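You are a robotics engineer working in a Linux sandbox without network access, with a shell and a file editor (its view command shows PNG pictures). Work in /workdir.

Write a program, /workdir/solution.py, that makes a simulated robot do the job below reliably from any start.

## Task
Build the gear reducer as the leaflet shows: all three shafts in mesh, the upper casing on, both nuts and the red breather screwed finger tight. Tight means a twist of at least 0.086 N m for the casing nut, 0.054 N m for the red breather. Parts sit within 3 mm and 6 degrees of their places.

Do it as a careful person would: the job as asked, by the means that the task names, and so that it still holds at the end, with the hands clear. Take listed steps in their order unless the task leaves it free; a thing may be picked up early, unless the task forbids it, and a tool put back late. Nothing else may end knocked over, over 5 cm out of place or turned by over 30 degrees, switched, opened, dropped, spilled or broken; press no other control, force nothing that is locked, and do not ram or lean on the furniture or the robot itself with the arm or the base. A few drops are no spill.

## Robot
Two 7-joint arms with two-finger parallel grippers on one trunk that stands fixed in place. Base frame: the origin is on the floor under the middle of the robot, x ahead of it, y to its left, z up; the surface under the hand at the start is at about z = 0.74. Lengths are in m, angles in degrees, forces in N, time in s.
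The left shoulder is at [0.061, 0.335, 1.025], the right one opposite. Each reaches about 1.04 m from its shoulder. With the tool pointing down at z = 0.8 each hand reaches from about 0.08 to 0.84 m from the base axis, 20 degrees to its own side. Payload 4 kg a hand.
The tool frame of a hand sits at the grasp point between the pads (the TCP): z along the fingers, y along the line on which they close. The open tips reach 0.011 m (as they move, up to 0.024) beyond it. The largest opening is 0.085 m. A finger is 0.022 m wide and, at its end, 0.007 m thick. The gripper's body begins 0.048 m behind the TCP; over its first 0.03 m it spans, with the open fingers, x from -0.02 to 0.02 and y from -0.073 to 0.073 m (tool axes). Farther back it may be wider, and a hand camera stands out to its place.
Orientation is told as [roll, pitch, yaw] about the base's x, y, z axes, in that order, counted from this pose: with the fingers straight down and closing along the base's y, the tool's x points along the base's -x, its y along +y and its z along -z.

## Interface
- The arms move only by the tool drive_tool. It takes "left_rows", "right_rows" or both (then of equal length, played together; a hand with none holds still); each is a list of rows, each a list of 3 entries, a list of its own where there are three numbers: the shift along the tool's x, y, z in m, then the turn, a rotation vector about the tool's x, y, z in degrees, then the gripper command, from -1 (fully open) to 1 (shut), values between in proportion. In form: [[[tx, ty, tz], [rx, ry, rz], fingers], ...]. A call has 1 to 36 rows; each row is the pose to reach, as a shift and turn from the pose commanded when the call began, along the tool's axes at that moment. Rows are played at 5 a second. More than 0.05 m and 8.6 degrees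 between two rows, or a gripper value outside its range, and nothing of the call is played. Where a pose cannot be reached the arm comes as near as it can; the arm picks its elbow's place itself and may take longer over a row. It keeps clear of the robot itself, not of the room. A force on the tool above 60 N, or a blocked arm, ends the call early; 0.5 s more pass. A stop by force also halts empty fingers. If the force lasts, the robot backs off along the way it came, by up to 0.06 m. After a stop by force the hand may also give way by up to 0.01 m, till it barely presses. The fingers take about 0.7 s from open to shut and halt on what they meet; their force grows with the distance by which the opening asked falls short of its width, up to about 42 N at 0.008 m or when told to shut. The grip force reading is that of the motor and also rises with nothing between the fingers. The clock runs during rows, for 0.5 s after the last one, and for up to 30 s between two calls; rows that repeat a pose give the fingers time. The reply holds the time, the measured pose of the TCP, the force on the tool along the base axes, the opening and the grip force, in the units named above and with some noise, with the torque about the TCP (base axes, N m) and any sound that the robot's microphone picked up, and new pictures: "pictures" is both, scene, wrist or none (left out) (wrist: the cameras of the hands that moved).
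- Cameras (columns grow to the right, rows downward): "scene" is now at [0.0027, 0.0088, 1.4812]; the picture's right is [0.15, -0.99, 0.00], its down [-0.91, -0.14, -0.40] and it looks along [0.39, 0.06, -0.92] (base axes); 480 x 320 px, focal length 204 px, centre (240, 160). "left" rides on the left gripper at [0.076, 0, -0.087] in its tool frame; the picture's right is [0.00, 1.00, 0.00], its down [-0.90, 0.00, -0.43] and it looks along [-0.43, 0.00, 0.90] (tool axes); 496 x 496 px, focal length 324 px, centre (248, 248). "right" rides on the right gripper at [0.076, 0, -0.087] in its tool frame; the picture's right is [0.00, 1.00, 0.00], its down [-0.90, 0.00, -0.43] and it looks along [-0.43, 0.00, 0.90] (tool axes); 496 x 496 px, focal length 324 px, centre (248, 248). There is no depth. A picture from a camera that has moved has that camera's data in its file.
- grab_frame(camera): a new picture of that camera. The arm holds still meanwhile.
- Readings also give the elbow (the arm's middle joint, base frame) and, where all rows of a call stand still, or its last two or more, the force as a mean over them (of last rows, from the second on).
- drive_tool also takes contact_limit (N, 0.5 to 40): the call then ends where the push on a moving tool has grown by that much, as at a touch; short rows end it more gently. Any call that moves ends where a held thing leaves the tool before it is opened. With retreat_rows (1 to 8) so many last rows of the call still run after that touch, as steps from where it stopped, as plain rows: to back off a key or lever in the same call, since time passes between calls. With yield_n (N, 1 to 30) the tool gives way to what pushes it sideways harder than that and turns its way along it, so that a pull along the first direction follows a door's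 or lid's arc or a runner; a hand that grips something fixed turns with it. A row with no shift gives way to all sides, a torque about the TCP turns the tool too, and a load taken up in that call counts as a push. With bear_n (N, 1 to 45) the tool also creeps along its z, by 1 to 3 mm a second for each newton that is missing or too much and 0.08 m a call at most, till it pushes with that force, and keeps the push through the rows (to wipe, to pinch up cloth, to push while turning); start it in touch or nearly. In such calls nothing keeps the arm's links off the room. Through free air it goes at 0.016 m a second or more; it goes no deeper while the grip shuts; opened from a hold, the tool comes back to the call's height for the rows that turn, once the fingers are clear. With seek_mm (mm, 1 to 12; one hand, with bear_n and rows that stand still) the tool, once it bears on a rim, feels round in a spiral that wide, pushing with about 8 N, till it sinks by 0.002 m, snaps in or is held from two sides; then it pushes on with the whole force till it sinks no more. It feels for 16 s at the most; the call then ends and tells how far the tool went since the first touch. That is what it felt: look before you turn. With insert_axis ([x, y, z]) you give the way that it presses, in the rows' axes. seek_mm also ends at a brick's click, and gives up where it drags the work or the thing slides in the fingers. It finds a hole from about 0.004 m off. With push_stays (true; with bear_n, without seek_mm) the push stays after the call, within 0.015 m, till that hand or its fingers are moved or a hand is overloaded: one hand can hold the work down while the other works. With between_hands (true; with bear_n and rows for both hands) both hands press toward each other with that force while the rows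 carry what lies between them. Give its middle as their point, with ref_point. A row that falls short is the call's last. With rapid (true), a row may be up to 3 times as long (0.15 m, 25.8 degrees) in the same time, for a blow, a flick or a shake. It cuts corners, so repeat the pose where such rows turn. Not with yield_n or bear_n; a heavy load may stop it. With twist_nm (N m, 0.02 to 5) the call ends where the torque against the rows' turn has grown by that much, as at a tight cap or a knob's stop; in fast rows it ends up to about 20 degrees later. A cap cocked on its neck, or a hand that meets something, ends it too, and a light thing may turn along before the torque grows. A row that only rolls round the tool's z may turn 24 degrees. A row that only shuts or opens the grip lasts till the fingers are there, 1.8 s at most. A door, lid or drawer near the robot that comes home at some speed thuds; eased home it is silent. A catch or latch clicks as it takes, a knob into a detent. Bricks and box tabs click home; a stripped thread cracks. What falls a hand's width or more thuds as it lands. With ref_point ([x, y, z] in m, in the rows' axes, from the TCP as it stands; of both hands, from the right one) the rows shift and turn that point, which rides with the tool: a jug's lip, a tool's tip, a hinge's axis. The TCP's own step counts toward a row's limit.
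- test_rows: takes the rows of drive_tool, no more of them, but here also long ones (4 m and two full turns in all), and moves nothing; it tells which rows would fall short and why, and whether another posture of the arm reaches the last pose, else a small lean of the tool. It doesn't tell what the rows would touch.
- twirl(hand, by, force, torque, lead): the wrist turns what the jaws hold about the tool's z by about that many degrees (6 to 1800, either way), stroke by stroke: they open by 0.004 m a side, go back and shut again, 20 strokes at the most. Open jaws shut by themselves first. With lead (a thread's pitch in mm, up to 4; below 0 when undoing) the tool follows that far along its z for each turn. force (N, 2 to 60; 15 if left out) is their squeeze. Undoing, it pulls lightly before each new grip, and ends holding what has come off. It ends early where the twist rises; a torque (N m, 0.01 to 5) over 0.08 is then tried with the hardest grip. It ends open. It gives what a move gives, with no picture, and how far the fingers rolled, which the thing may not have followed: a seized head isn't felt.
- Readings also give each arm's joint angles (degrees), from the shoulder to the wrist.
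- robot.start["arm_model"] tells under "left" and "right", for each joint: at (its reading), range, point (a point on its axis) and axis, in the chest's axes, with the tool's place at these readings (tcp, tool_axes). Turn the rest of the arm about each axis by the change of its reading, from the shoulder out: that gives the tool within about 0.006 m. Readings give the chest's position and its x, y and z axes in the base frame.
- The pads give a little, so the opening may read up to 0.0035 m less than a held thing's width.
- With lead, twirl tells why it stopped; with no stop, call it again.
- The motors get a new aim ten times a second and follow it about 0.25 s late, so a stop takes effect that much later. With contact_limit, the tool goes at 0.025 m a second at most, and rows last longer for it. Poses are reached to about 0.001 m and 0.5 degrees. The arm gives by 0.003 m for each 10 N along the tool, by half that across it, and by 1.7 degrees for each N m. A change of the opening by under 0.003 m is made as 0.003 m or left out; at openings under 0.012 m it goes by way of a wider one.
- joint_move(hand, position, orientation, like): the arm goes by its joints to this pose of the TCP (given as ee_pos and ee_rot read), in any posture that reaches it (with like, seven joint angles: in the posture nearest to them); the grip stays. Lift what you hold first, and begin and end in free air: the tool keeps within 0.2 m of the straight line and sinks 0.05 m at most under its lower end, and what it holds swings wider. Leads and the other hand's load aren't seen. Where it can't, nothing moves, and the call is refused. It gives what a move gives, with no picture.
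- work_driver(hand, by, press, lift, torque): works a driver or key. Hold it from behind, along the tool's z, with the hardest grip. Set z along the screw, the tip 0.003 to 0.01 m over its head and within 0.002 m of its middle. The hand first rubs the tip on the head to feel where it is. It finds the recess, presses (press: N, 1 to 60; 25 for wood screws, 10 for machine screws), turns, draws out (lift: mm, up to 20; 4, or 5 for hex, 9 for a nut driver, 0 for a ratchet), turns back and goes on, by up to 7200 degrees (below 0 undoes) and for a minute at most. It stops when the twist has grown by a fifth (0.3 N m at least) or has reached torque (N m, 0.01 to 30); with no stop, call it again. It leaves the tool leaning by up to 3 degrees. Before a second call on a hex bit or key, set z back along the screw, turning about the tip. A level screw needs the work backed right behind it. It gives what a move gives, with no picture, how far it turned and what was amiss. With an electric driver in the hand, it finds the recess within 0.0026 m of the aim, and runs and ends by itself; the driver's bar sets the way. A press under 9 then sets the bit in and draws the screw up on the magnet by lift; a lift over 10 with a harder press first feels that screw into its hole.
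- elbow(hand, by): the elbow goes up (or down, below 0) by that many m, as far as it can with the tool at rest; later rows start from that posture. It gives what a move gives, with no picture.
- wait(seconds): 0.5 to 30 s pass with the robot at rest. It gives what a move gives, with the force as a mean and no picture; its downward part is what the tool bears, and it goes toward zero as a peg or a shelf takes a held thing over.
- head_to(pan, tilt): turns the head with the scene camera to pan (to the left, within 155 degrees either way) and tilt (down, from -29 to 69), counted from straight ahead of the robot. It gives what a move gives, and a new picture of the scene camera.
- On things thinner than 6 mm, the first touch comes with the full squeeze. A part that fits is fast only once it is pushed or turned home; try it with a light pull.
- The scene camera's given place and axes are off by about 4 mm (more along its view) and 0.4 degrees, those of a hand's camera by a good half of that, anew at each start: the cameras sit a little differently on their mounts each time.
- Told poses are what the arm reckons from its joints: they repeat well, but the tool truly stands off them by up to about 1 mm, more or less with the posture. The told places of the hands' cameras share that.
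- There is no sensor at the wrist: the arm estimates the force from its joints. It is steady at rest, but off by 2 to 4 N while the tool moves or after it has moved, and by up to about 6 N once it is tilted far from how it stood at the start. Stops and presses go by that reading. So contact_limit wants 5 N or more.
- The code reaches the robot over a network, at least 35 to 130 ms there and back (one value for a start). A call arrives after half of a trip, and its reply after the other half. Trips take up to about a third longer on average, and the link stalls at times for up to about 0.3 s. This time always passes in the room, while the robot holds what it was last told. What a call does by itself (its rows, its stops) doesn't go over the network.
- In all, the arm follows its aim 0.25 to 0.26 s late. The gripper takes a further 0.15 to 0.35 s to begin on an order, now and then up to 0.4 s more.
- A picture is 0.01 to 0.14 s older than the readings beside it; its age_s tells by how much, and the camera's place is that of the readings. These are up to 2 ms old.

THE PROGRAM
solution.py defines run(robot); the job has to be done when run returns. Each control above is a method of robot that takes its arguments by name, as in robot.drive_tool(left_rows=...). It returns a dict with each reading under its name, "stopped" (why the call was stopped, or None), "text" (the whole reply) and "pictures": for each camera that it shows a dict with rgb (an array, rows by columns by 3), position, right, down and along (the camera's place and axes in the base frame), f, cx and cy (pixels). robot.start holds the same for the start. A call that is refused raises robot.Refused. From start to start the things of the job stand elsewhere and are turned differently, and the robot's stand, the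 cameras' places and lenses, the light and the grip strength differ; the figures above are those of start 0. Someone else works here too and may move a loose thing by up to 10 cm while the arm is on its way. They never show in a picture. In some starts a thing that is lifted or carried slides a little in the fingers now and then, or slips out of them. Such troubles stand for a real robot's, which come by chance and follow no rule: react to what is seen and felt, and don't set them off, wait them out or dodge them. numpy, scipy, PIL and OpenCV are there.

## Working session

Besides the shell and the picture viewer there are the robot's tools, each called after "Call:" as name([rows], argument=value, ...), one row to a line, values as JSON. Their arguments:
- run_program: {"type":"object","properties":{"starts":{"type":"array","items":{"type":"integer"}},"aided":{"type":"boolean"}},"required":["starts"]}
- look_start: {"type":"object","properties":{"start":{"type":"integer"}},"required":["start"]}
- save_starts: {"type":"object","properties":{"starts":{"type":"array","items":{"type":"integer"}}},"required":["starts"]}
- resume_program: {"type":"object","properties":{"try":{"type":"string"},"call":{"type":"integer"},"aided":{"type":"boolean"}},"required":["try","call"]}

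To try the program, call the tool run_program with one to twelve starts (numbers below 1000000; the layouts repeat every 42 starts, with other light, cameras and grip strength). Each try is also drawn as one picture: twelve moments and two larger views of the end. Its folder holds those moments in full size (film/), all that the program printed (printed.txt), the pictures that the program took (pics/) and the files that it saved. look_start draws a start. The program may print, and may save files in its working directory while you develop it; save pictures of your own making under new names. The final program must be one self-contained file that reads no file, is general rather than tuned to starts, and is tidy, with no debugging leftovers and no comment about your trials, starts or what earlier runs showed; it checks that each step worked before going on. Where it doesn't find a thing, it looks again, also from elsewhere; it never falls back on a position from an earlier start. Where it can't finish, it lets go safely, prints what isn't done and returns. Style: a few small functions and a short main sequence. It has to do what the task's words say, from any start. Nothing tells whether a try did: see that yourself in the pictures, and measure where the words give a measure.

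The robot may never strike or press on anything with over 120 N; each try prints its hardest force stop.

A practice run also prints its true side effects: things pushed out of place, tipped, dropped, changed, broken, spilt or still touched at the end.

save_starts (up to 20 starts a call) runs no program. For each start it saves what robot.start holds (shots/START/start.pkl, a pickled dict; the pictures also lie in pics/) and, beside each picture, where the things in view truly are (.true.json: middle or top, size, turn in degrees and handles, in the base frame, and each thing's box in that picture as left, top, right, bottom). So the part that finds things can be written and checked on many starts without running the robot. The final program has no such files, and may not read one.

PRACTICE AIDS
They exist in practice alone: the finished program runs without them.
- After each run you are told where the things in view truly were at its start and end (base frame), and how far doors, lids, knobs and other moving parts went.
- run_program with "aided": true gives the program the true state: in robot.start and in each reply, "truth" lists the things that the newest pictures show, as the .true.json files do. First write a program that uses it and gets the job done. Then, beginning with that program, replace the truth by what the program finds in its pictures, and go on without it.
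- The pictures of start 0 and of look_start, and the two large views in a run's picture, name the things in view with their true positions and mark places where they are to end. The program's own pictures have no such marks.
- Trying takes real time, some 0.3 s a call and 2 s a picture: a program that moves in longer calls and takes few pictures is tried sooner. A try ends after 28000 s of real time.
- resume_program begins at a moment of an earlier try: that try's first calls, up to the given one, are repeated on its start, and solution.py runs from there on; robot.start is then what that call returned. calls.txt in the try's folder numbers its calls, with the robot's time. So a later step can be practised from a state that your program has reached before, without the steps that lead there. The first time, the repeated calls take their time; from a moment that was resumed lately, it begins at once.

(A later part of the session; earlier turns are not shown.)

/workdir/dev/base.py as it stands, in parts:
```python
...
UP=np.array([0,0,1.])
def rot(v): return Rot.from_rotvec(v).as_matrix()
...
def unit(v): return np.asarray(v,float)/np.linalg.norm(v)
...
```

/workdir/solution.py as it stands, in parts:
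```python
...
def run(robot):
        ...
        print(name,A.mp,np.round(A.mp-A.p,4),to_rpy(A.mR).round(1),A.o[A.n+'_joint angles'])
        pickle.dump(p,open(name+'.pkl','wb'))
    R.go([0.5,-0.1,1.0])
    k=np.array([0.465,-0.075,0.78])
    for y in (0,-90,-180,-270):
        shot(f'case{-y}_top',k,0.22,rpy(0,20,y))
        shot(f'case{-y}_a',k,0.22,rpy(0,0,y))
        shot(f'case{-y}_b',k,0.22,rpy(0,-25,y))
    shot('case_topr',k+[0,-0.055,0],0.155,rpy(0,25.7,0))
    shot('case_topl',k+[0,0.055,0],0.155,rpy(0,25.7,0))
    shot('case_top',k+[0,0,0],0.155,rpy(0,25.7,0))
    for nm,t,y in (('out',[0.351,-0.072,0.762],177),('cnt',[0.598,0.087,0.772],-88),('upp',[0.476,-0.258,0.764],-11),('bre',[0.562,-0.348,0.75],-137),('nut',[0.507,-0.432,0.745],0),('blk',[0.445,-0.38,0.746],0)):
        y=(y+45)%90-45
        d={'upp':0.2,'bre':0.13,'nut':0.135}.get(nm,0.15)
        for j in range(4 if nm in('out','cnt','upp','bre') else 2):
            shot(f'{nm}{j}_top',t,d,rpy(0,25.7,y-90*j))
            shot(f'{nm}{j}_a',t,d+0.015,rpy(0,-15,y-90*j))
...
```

View /workdir/dev/m.png

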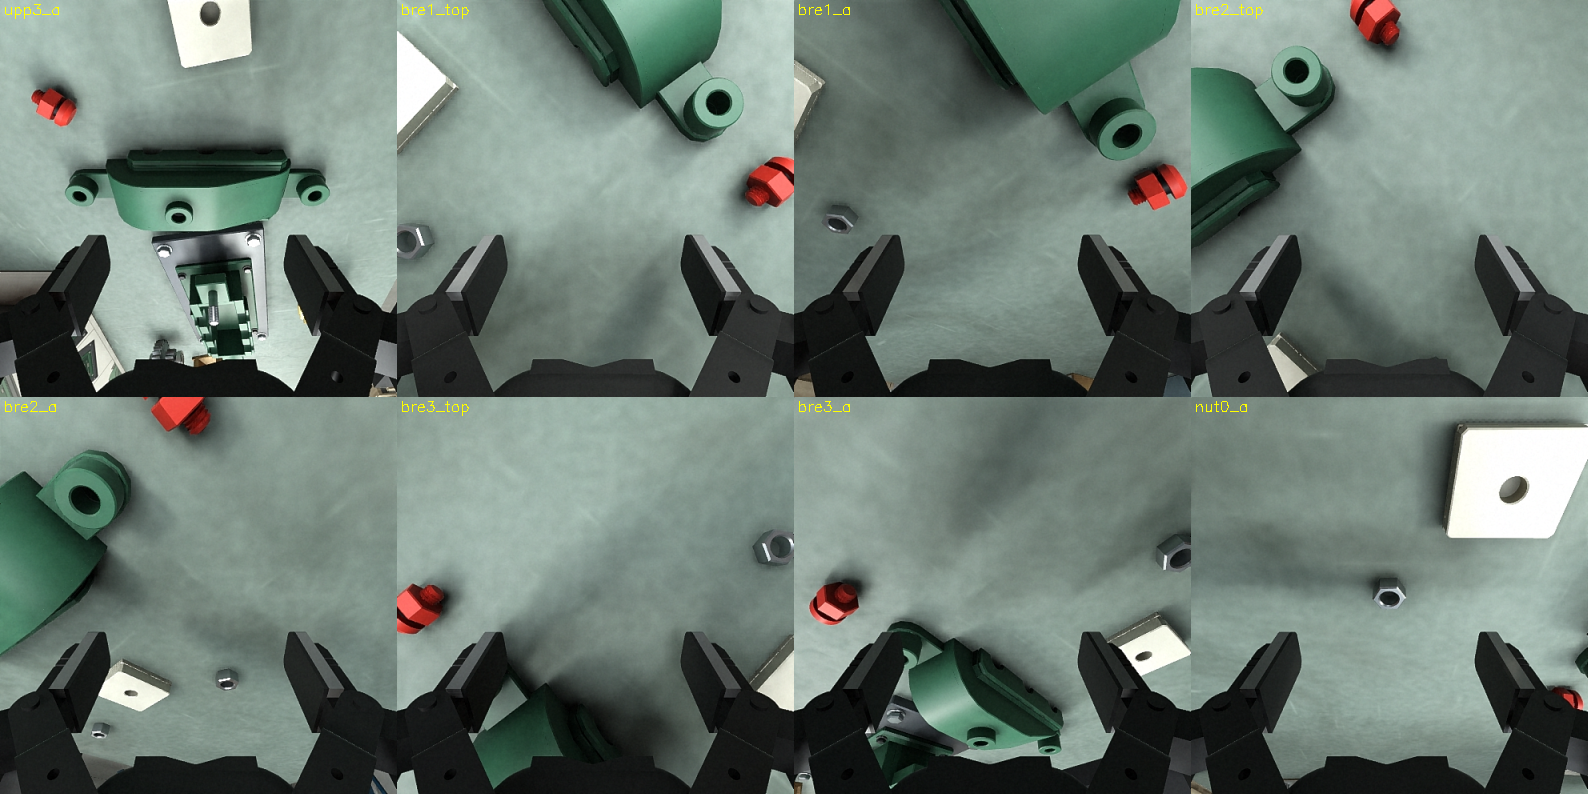

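View /workdir/runs/006_start0/film.png

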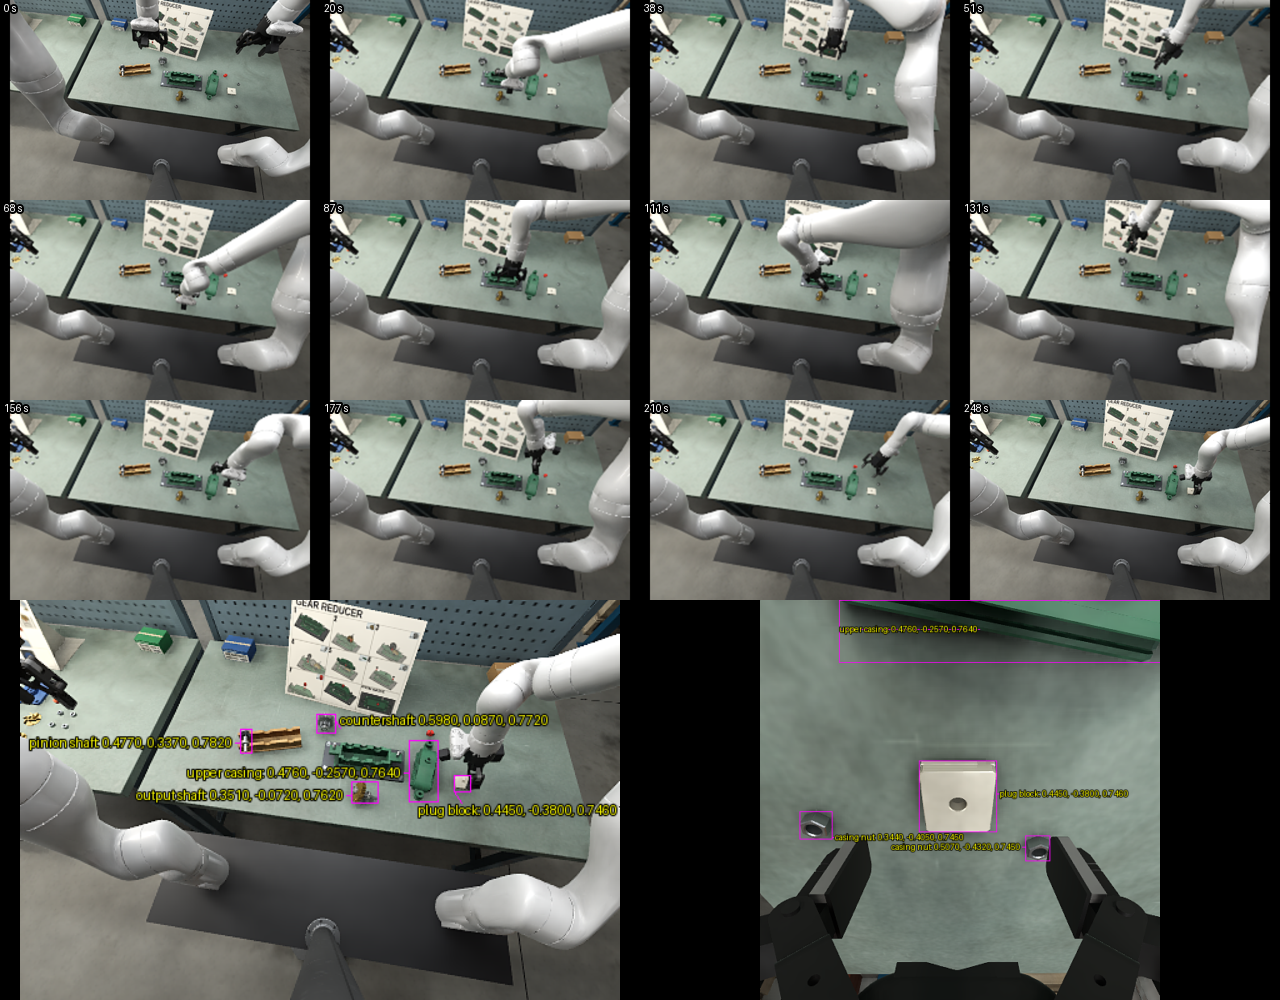

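```bash
cd /workdir; cat > dev/col.py <<'E'
import pickle,cv2,numpy as np,sys
rows=[]
for s,c in [(1,'right'),(3,'left'),(5,'left'),(9,'right'),(20,'right'),(24,'left'),(25,'left'),(28,'left')]:
    p=pickle.load(open(f'shots/{s}/start.pkl','rb'))['pictures'][c]
    im=cv2.GaussianBlur(p['rgb'].astype(np.float32),(0,0),0.8)
    v,u=np.mgrid[:496,:496]
    d=p['along']+((u-248)/p['f'])[...,None]*p['right']+((v-248)/p['f'])[...,None]*p['down']
    X=p['position']+d*((0.74-p['position'][2])/d[...,2])[...,None]
    m=(X[...,0]>0.35)&(X[...,0]<0.6)&(v<290)
    b=np.median(im[m],0);print(s,b, np.log(b[1]/b[0]),np.log(b[2]/b[0]))
    L=np.log(im+8)-np.log(b+8)
    g=L[...,1]-(L[...,0]+L[...,2])/2; r=L[...,0]-L[...,2]
    vis=np.dstack([128+g*600]*3).clip(0,255);vis2=np.dstack([128+r*400]*3).clip(0,255)
    rows.append(np.vstack([p['rgb'][:400,:,::-1],vis[:400],vis2[:400]]).astype(np.uint8))
cv2.imwrite('dev/m.png',cv2.resize(np.hstack(rows[:4]),None,fx=.8,fy=.8,interpolation=cv2.INTER_AREA))
cv2.imwrite('dev/m2.png',cv2.resize(np.hstack(rows[4:])[:800],None,fx=.8,fy=.8,interpolation=cv2.INTER_AREA))
E
python3 dev/col.py
```

```text
1 [136.17029 145.764   132.9727 ] 0.06808275 -0.023762364
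3 [152.14944 165.84608 153.29855] 0.08619697 0.0075241276
5 [111.58969 132.75543 135.21602] 0.17367993 0.19204494
9 [127.26126 141.94753 132.51326] 0.10921529 0.040440563
20 [121.717545 137.85425  129.56126 ] 0.12449384 0.06245075
24 [100.77585 107.58813 101.01307] 0.06541158 0.0023511406
25 [118.83049 131.52368 121.43758] 0.101488866 0.021702308
28 [116.972855 132.33273  133.69371 ] 0.123377606 0.13360956
```

View /workdir/dev/m.png

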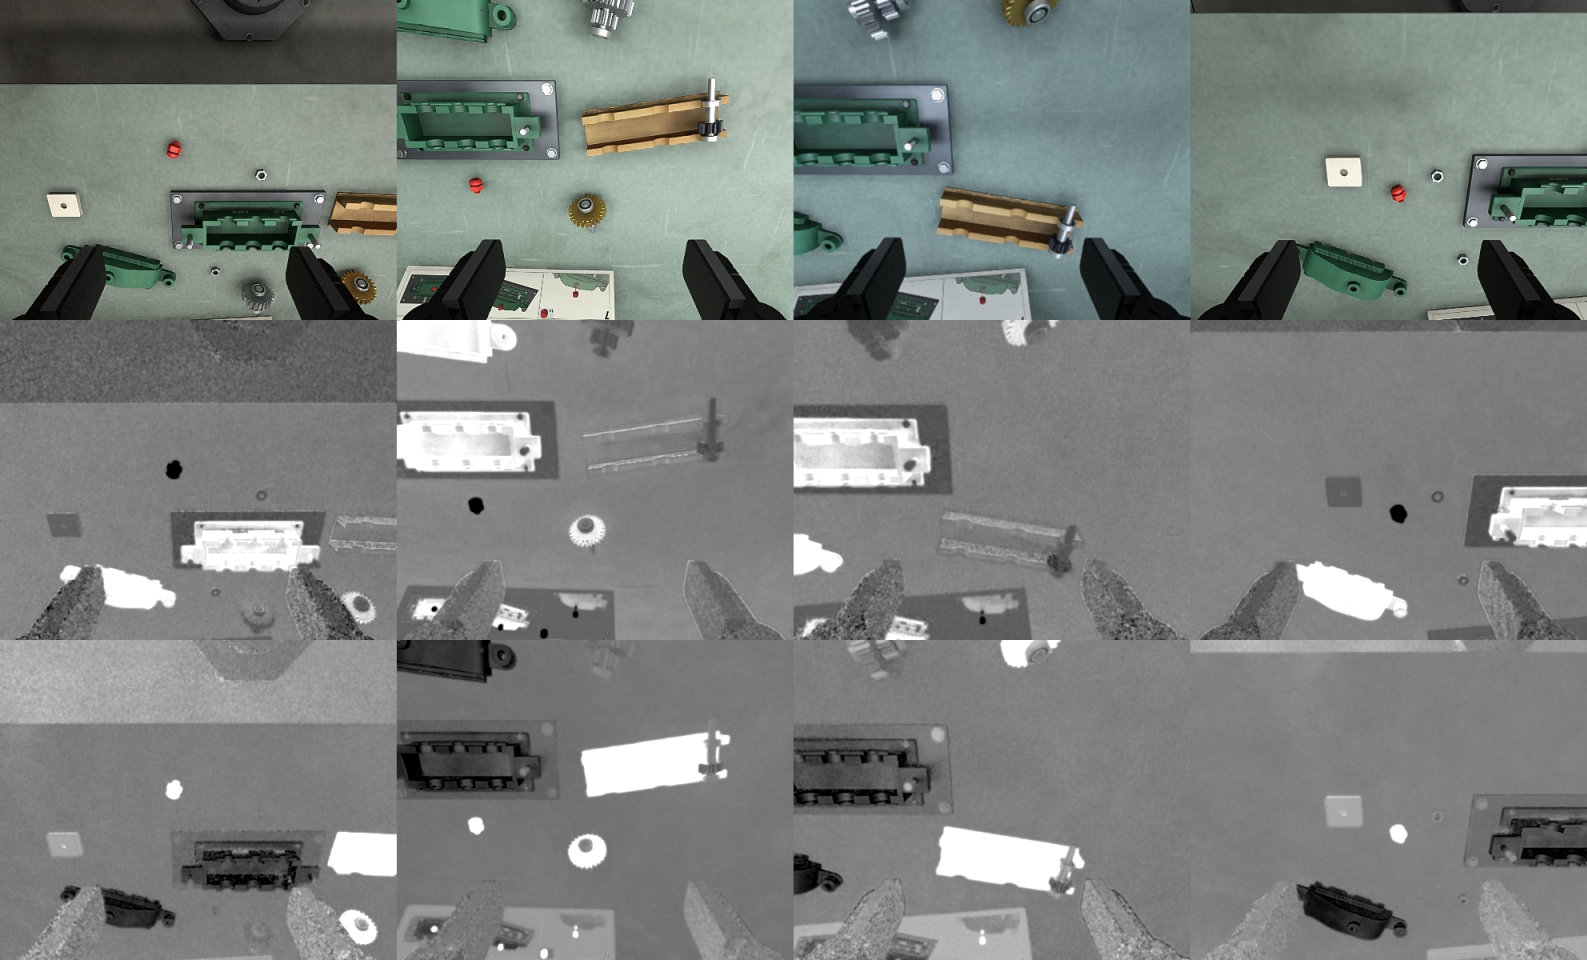

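View /workdir/dev/m2.png

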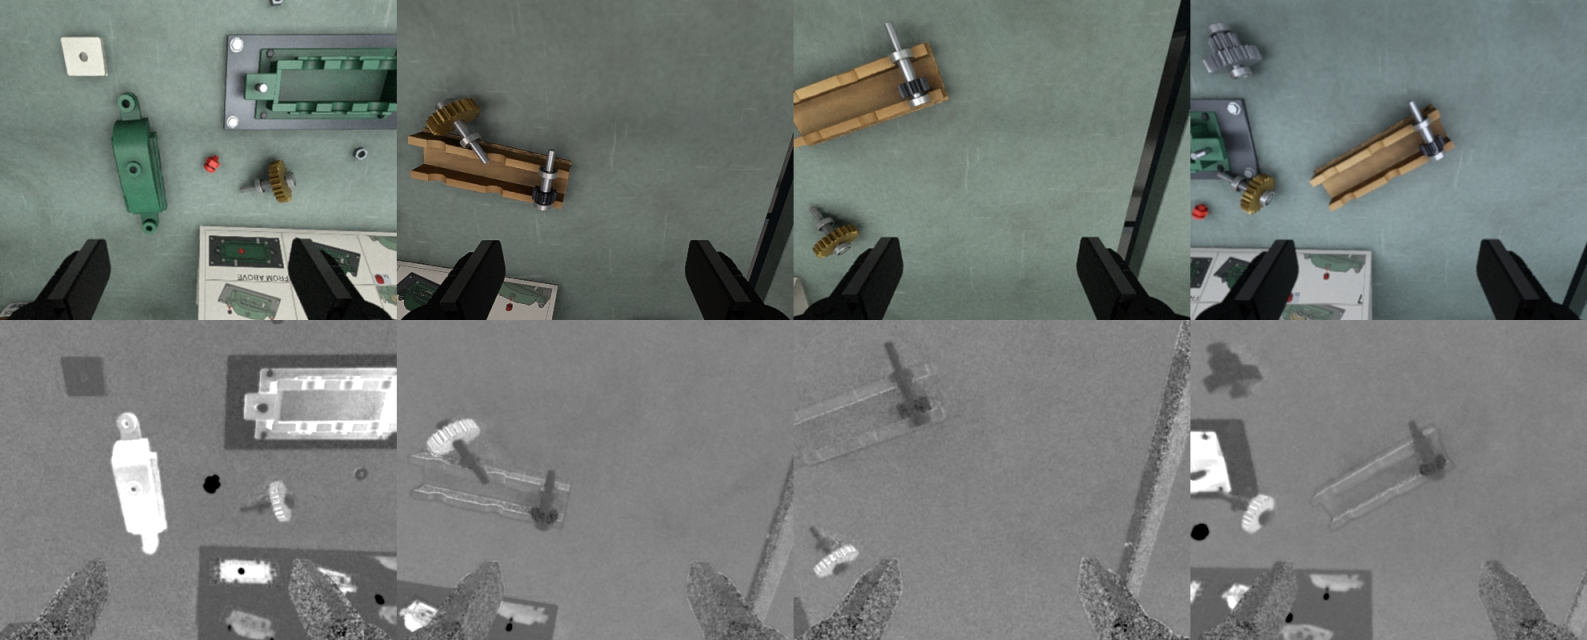

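```bash
cd /workdir; cat > dev/ba.py <<'E'
exec(open('dev/base.py').read())
import glob,itertools
from scipy.optimize import least_squares
names=[f for f in sorted(glob.glob('runs/006_start0/*.pkl')) if any(k in f for k in('case','upp','blk','nut'))]
V=[pickle.load(open(f,'rb')) for f in names]
def CR(p): 
    u,s,vt=np.linalg.svd(np.array([p['right'],p['down'],p['along']]).T);return u@vt
# match on pictures rectified to the bench
sift=cv2.SIFT_create(contrastThreshold=0.008)
F=[]
for p in V:
    R=CR(p);xs=np.arange(0.2,0.75,0.0006);ys=np.arange(-0.55,0.2,0.0006)
    X=np.dstack([*np.meshgrid(xs,ys,indexing='ij'),np.full((len(xs),len(ys)),0.745)])
    c=(X-p['position'])@R;uv=(c[...,:2]/np.maximum(c[...,2:],1e-3)*p['f']+248).astype(np.float32)
    g=cv2.remap(cv2.cvtColor(p['rgb'],cv2.COLOR_RGB2GRAY),uv[...,0]-.5,uv[...,1]-.5,cv2.INTER_LINEAR)
    m=((uv[...,0]>8)&(uv[...,0]<488)&(uv[...,1]>8)&((uv[...,1]<285)|((abs(uv[...,0]-248)<100)&(uv[...,1]<430)))&(c[...,2]<0.35)).astype(np.uint8)
    k,d=sift.detectAndCompute(g,m)
    P=np.array([a.pt for a in k])-0.25
    Xw=np.c_[0.2+P[:,1]*0.0006,-0.55+P[:,0]*0.0006,np.full(len(P),0.745)]
    c=(Xw-p['position'])@R
    F.append((Xw,c[:,:2]/c[:,2:],d))
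M=[]
for i,j in itertools.combinations(range(len(V)),2):
    for a,b in cv2.BFMatcher().knnMatch(F[i][2],F[j][2],k=2):
        if a.distance<0.7*b.distance and np.linalg.norm(F[i][0][a.queryIdx]-F[j][0][a.trainIdx])<0.012:
            M.append((i,j,*F[i][1][a.queryIdx],*F[j][1][a.trainIdx]))
M=np.array(M);print(len(M));I,J=M[:,0].astype(int),M[:,1].astype(int)
Rs=np.array([CR(p) for p in V]);Ps=np.array([p['position'] for p in V])
def res(x,full=False):
    R=Rs@rot(x[3:6]);P=Ps+Rs@x[:3]
    def ray(K,m):
        m=m*(1+x[6]+x[7]*(m**2).sum(1,keepdims=True));d=np.einsum('nij,nj->ni',R[K],np.c_[m,np.ones(len(m))]);return d/np.linalg.norm(d,axis=1,keepdims=True)
    a,b=ray(I,M[:,2:4]),ray(J,M[:,4:6]);n=np.cross(a,b);nn=np.linalg.norm(n,axis=1)
    if full:
        t=np.einsum('ni,ni->n',np.cross(P[J]-P[I],b),n)/nn**2
        return P[I]+a*t[:,None],nn
    return np.einsum('ni,ni->n',P[J]-P[I],n)/nn*1000
for free in (6,8):
    r=least_squares(lambda x:res(np.r_[x,np.zeros(8-free)]),np.zeros(free),loss='cauchy',f_scale=0.3,x_scale=0.001)
    x=np.r_[r.x,np.zeros(8-free)]
    print((x[:3]*1000).round(2),np.degrees(x[3:6]).round(3),x[6:],np.median(abs(r.fun)),np.median(abs(res(np.zeros(8)))))
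    X,nn=res(x,True);z=X[(nn>0.4)&(abs(r.fun)<0.4),2];h,e=np.histogram(z,np.arange(0.735,0.76,0.001));print(h,np.median(z[abs(z-0.74)<0.003]))
    if free==6: np.save('dev/cal0.npy',x[:6])
E
python3 dev/ba.py
```

```text
2890
[ 0.4   0.14 -2.76] [-0.241  0.011  0.147] [0. 0.] 0.3923166459361529 0.681877687244239
[  4   6  54 160  68  22   0   2   2   2   1   1   1   5   9  29  14   3
   1   5   5   0   4   0   2] 0.7386464171809212
[ 0.39  0.02 -2.74] [-0.287  0.012  0.151] [-0.00166419  0.00667738] 0.40189429370741026 0.681877687244239
[  2   5  39 137  84  26   1   1   3   1   2   1   1   6   6  29  15   3
   1   3   6   0   4   0   1] 0.7388036003343483
```

```bash
cd /workdir; cat > dev/tri.py <<'E'
exec(open('dev/base.py').read())
cal=np.load('dev/cal0.npy')
def CR(p): 
    u,s,vt=np.linalg.svd(np.array([p['right'],p['down'],p['along']]).T);return u@vt
def load(n,d='runs/006_start0'):
    p=pickle.load(open(f'{d}/{n}.pkl','rb'));R=CR(p);return p,p['position']+R@cal[:3],R@rot(cal[3:])
def tri(*obs):
    A=np.zeros((3,3));b=np.zeros(3)
    for n,u,v in obs:
        p,P,R=load(n);d=unit(R@[(u-248)/p['f'],(v-248)/p['f'],1]);M=np.eye(3)-np.outer(d,d);A+=M;b+=M@P
    return np.linalg.solve(A,b)
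def rect(n,o,ex,ey,xr,yr,s=6,grid=10):
    p,P,R=load(n);xs=np.arange(xr[0],xr[1],1/s);ys=np.arange(yr[1],yr[0],-1/s)
    X=np.array(o)+xs[None,:,None]*1e-3*np.array(ex)+ys[:,None,None]*1e-3*np.array(ey)
    c=(X-P)@R;uv=(c[...,:2]/c[...,2:]*p['f']+247.5).astype(np.float32)
    im=cv2.remap(p['rgb'][:,:,::-1].copy(),uv[...,0],uv[...,1],cv2.INTER_CUBIC)
    im=(255*(im/255.)**0.75).astype(np.uint8)
    for x in range(int(np.ceil(xr[0]/grid))*grid,xr[1],grid):
        for y in range(int(np.ceil(yr[0]/grid))*grid,yr[1],grid):
            cv2.drawMarker(im,(int((x-xr[0])*s),int((yr[1]-y)*s)),(0,0,255) if x and y else (255,0,255),0,5)
        cv2.putText(im,str(x),(int((x-xr[0])*s)-10,12),0,0.4,(0,255,255))
    for y in range(int(np.ceil(yr[0]/grid))*grid,yr[1],grid): cv2.putText(im,str(y),(0,int((yr[1]-y)*s)+4),0,0.4,(0,255,255))
    return im
if __name__=='__main__':
    off={'case_top':(0,0),'case0_a':(843,0),'case0_b':(0,510),'case180_b':(843,510),'case180_top':(0,1020),'case180_a':(843,1020)}
    def T(*o): return tri(*[(n,(u-off[n][0])/1.7,(v-off[n][1])/1.7+100) for n,u,v in o]).round(4)
    print('stud R',T(('case_top',20,318),('case180_top',677,1232),('case180_a',1519,1281)))
    print('stud L',T(('case180_top',55,1234),('case0_a',1604,342),('case180_b',913,828)))
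    print('lug corner',T(('case_top',50,249),('case0_a',1011,265),('case0_b',172,781),('case180_top',682,1268)))
    print('wall corner',T(('case_top',183,198),('case0_a',1097,234),('case0_b',255,762)))
    print('plate corner',T(('case_top',78,121),('case0_a',986,123),('case0_b',112,619)))
    print('flange corner',T(('case_top',193,161),('case0_a',1086,160),('case0_b',232,660)))
    off={'upp0_top':(0,0),'upp1_top':(570,0),'upp1_a':(1140,0),'upp3_a':(0,506),'upp0_a':(570,506),'upp2_a':(1140,506)}
    def T(*o): return tri(*[(n,(u-off[n][0])/1.15,(v-off[n][1])/1.15) for n,u,v in o]).round(4)
    print('boss lo',T(('upp0_top',284,102),('upp1_top',675,282),('upp1_a',1255,277),('upp3_a',454,787),('upp0_a',854,603)))
    print('boss hi',T(('upp0_top',287,465),('upp1_top',1040,280),('upp1_a',1594,276),('upp3_a',115,787),('upp2_a',1421,599)))
    print('boss br',T(('upp0_top',285,313),('upp1_top',885,281),('upp1_a',1449,309),('upp3_a',257,818),('upp2_a',1422,795)))
E
python3 dev/tri.py
```

```text
stud R [ 0.4804 -0.1587  0.8193]
stud L [0.481  0.0434 0.8215]
lug corner [ 0.4659 -0.1726  0.7906]
wall corner [ 0.4521 -0.1361  0.7921]
plate corner [ 0.4211 -0.1909  0.7477]
flange corner [ 0.4358 -0.149   0.7536]
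boss lo [ 0.3781 -0.2377  0.7586]
boss hi [ 0.5756 -0.2754  0.7591]
boss br [ 0.4904 -0.2593  0.7849]
```

```bash
cd /workdir; cat > dev/r1.py <<'E'
exec(open('dev/tri.py').read().split("if __name__")[0])
o=np.array([0.4807,-0.0577,0.7915])
a=rect('case180_top',o,[0,-1,0],[1,0,0],(-125,125),(-42,42))
b=rect('case_topl',o,[0,-1,0],[1,0,0],(-125,0),(-42,42))
c=rect('case_topr',o,[0,-1,0],[1,0,0],(0,125),(-42,42))
d=rect('case180_top',o-[0,0,0.044],[0,-1,0],[1,0,0],(-150,150),(-70,70),s=5)
cv2.imwrite('dev/m.png',np.vstack([a,np.hstack([b,c]),d]))
o=np.array([0.47685,-0.25655,0.74]);ex=unit([0.1975,-0.0377,0]);ey=np.cross(UP,ex)
a=rect('upp1_top',o+[0,0,0.02],ex,ey,(-125,125),(-42,42))
b=rect('upp1_a',o+ey*0.024,ex,UP,(-125,125),(-20,60))
c=rect('upp3_a',o-ey*0.024,ex,UP,(-125,125),(-20,60))
cv2.imwrite('dev/m2.png',np.vstack([a,b,c]))
E
python3 dev/r1.py
```

```text
(no output)
```

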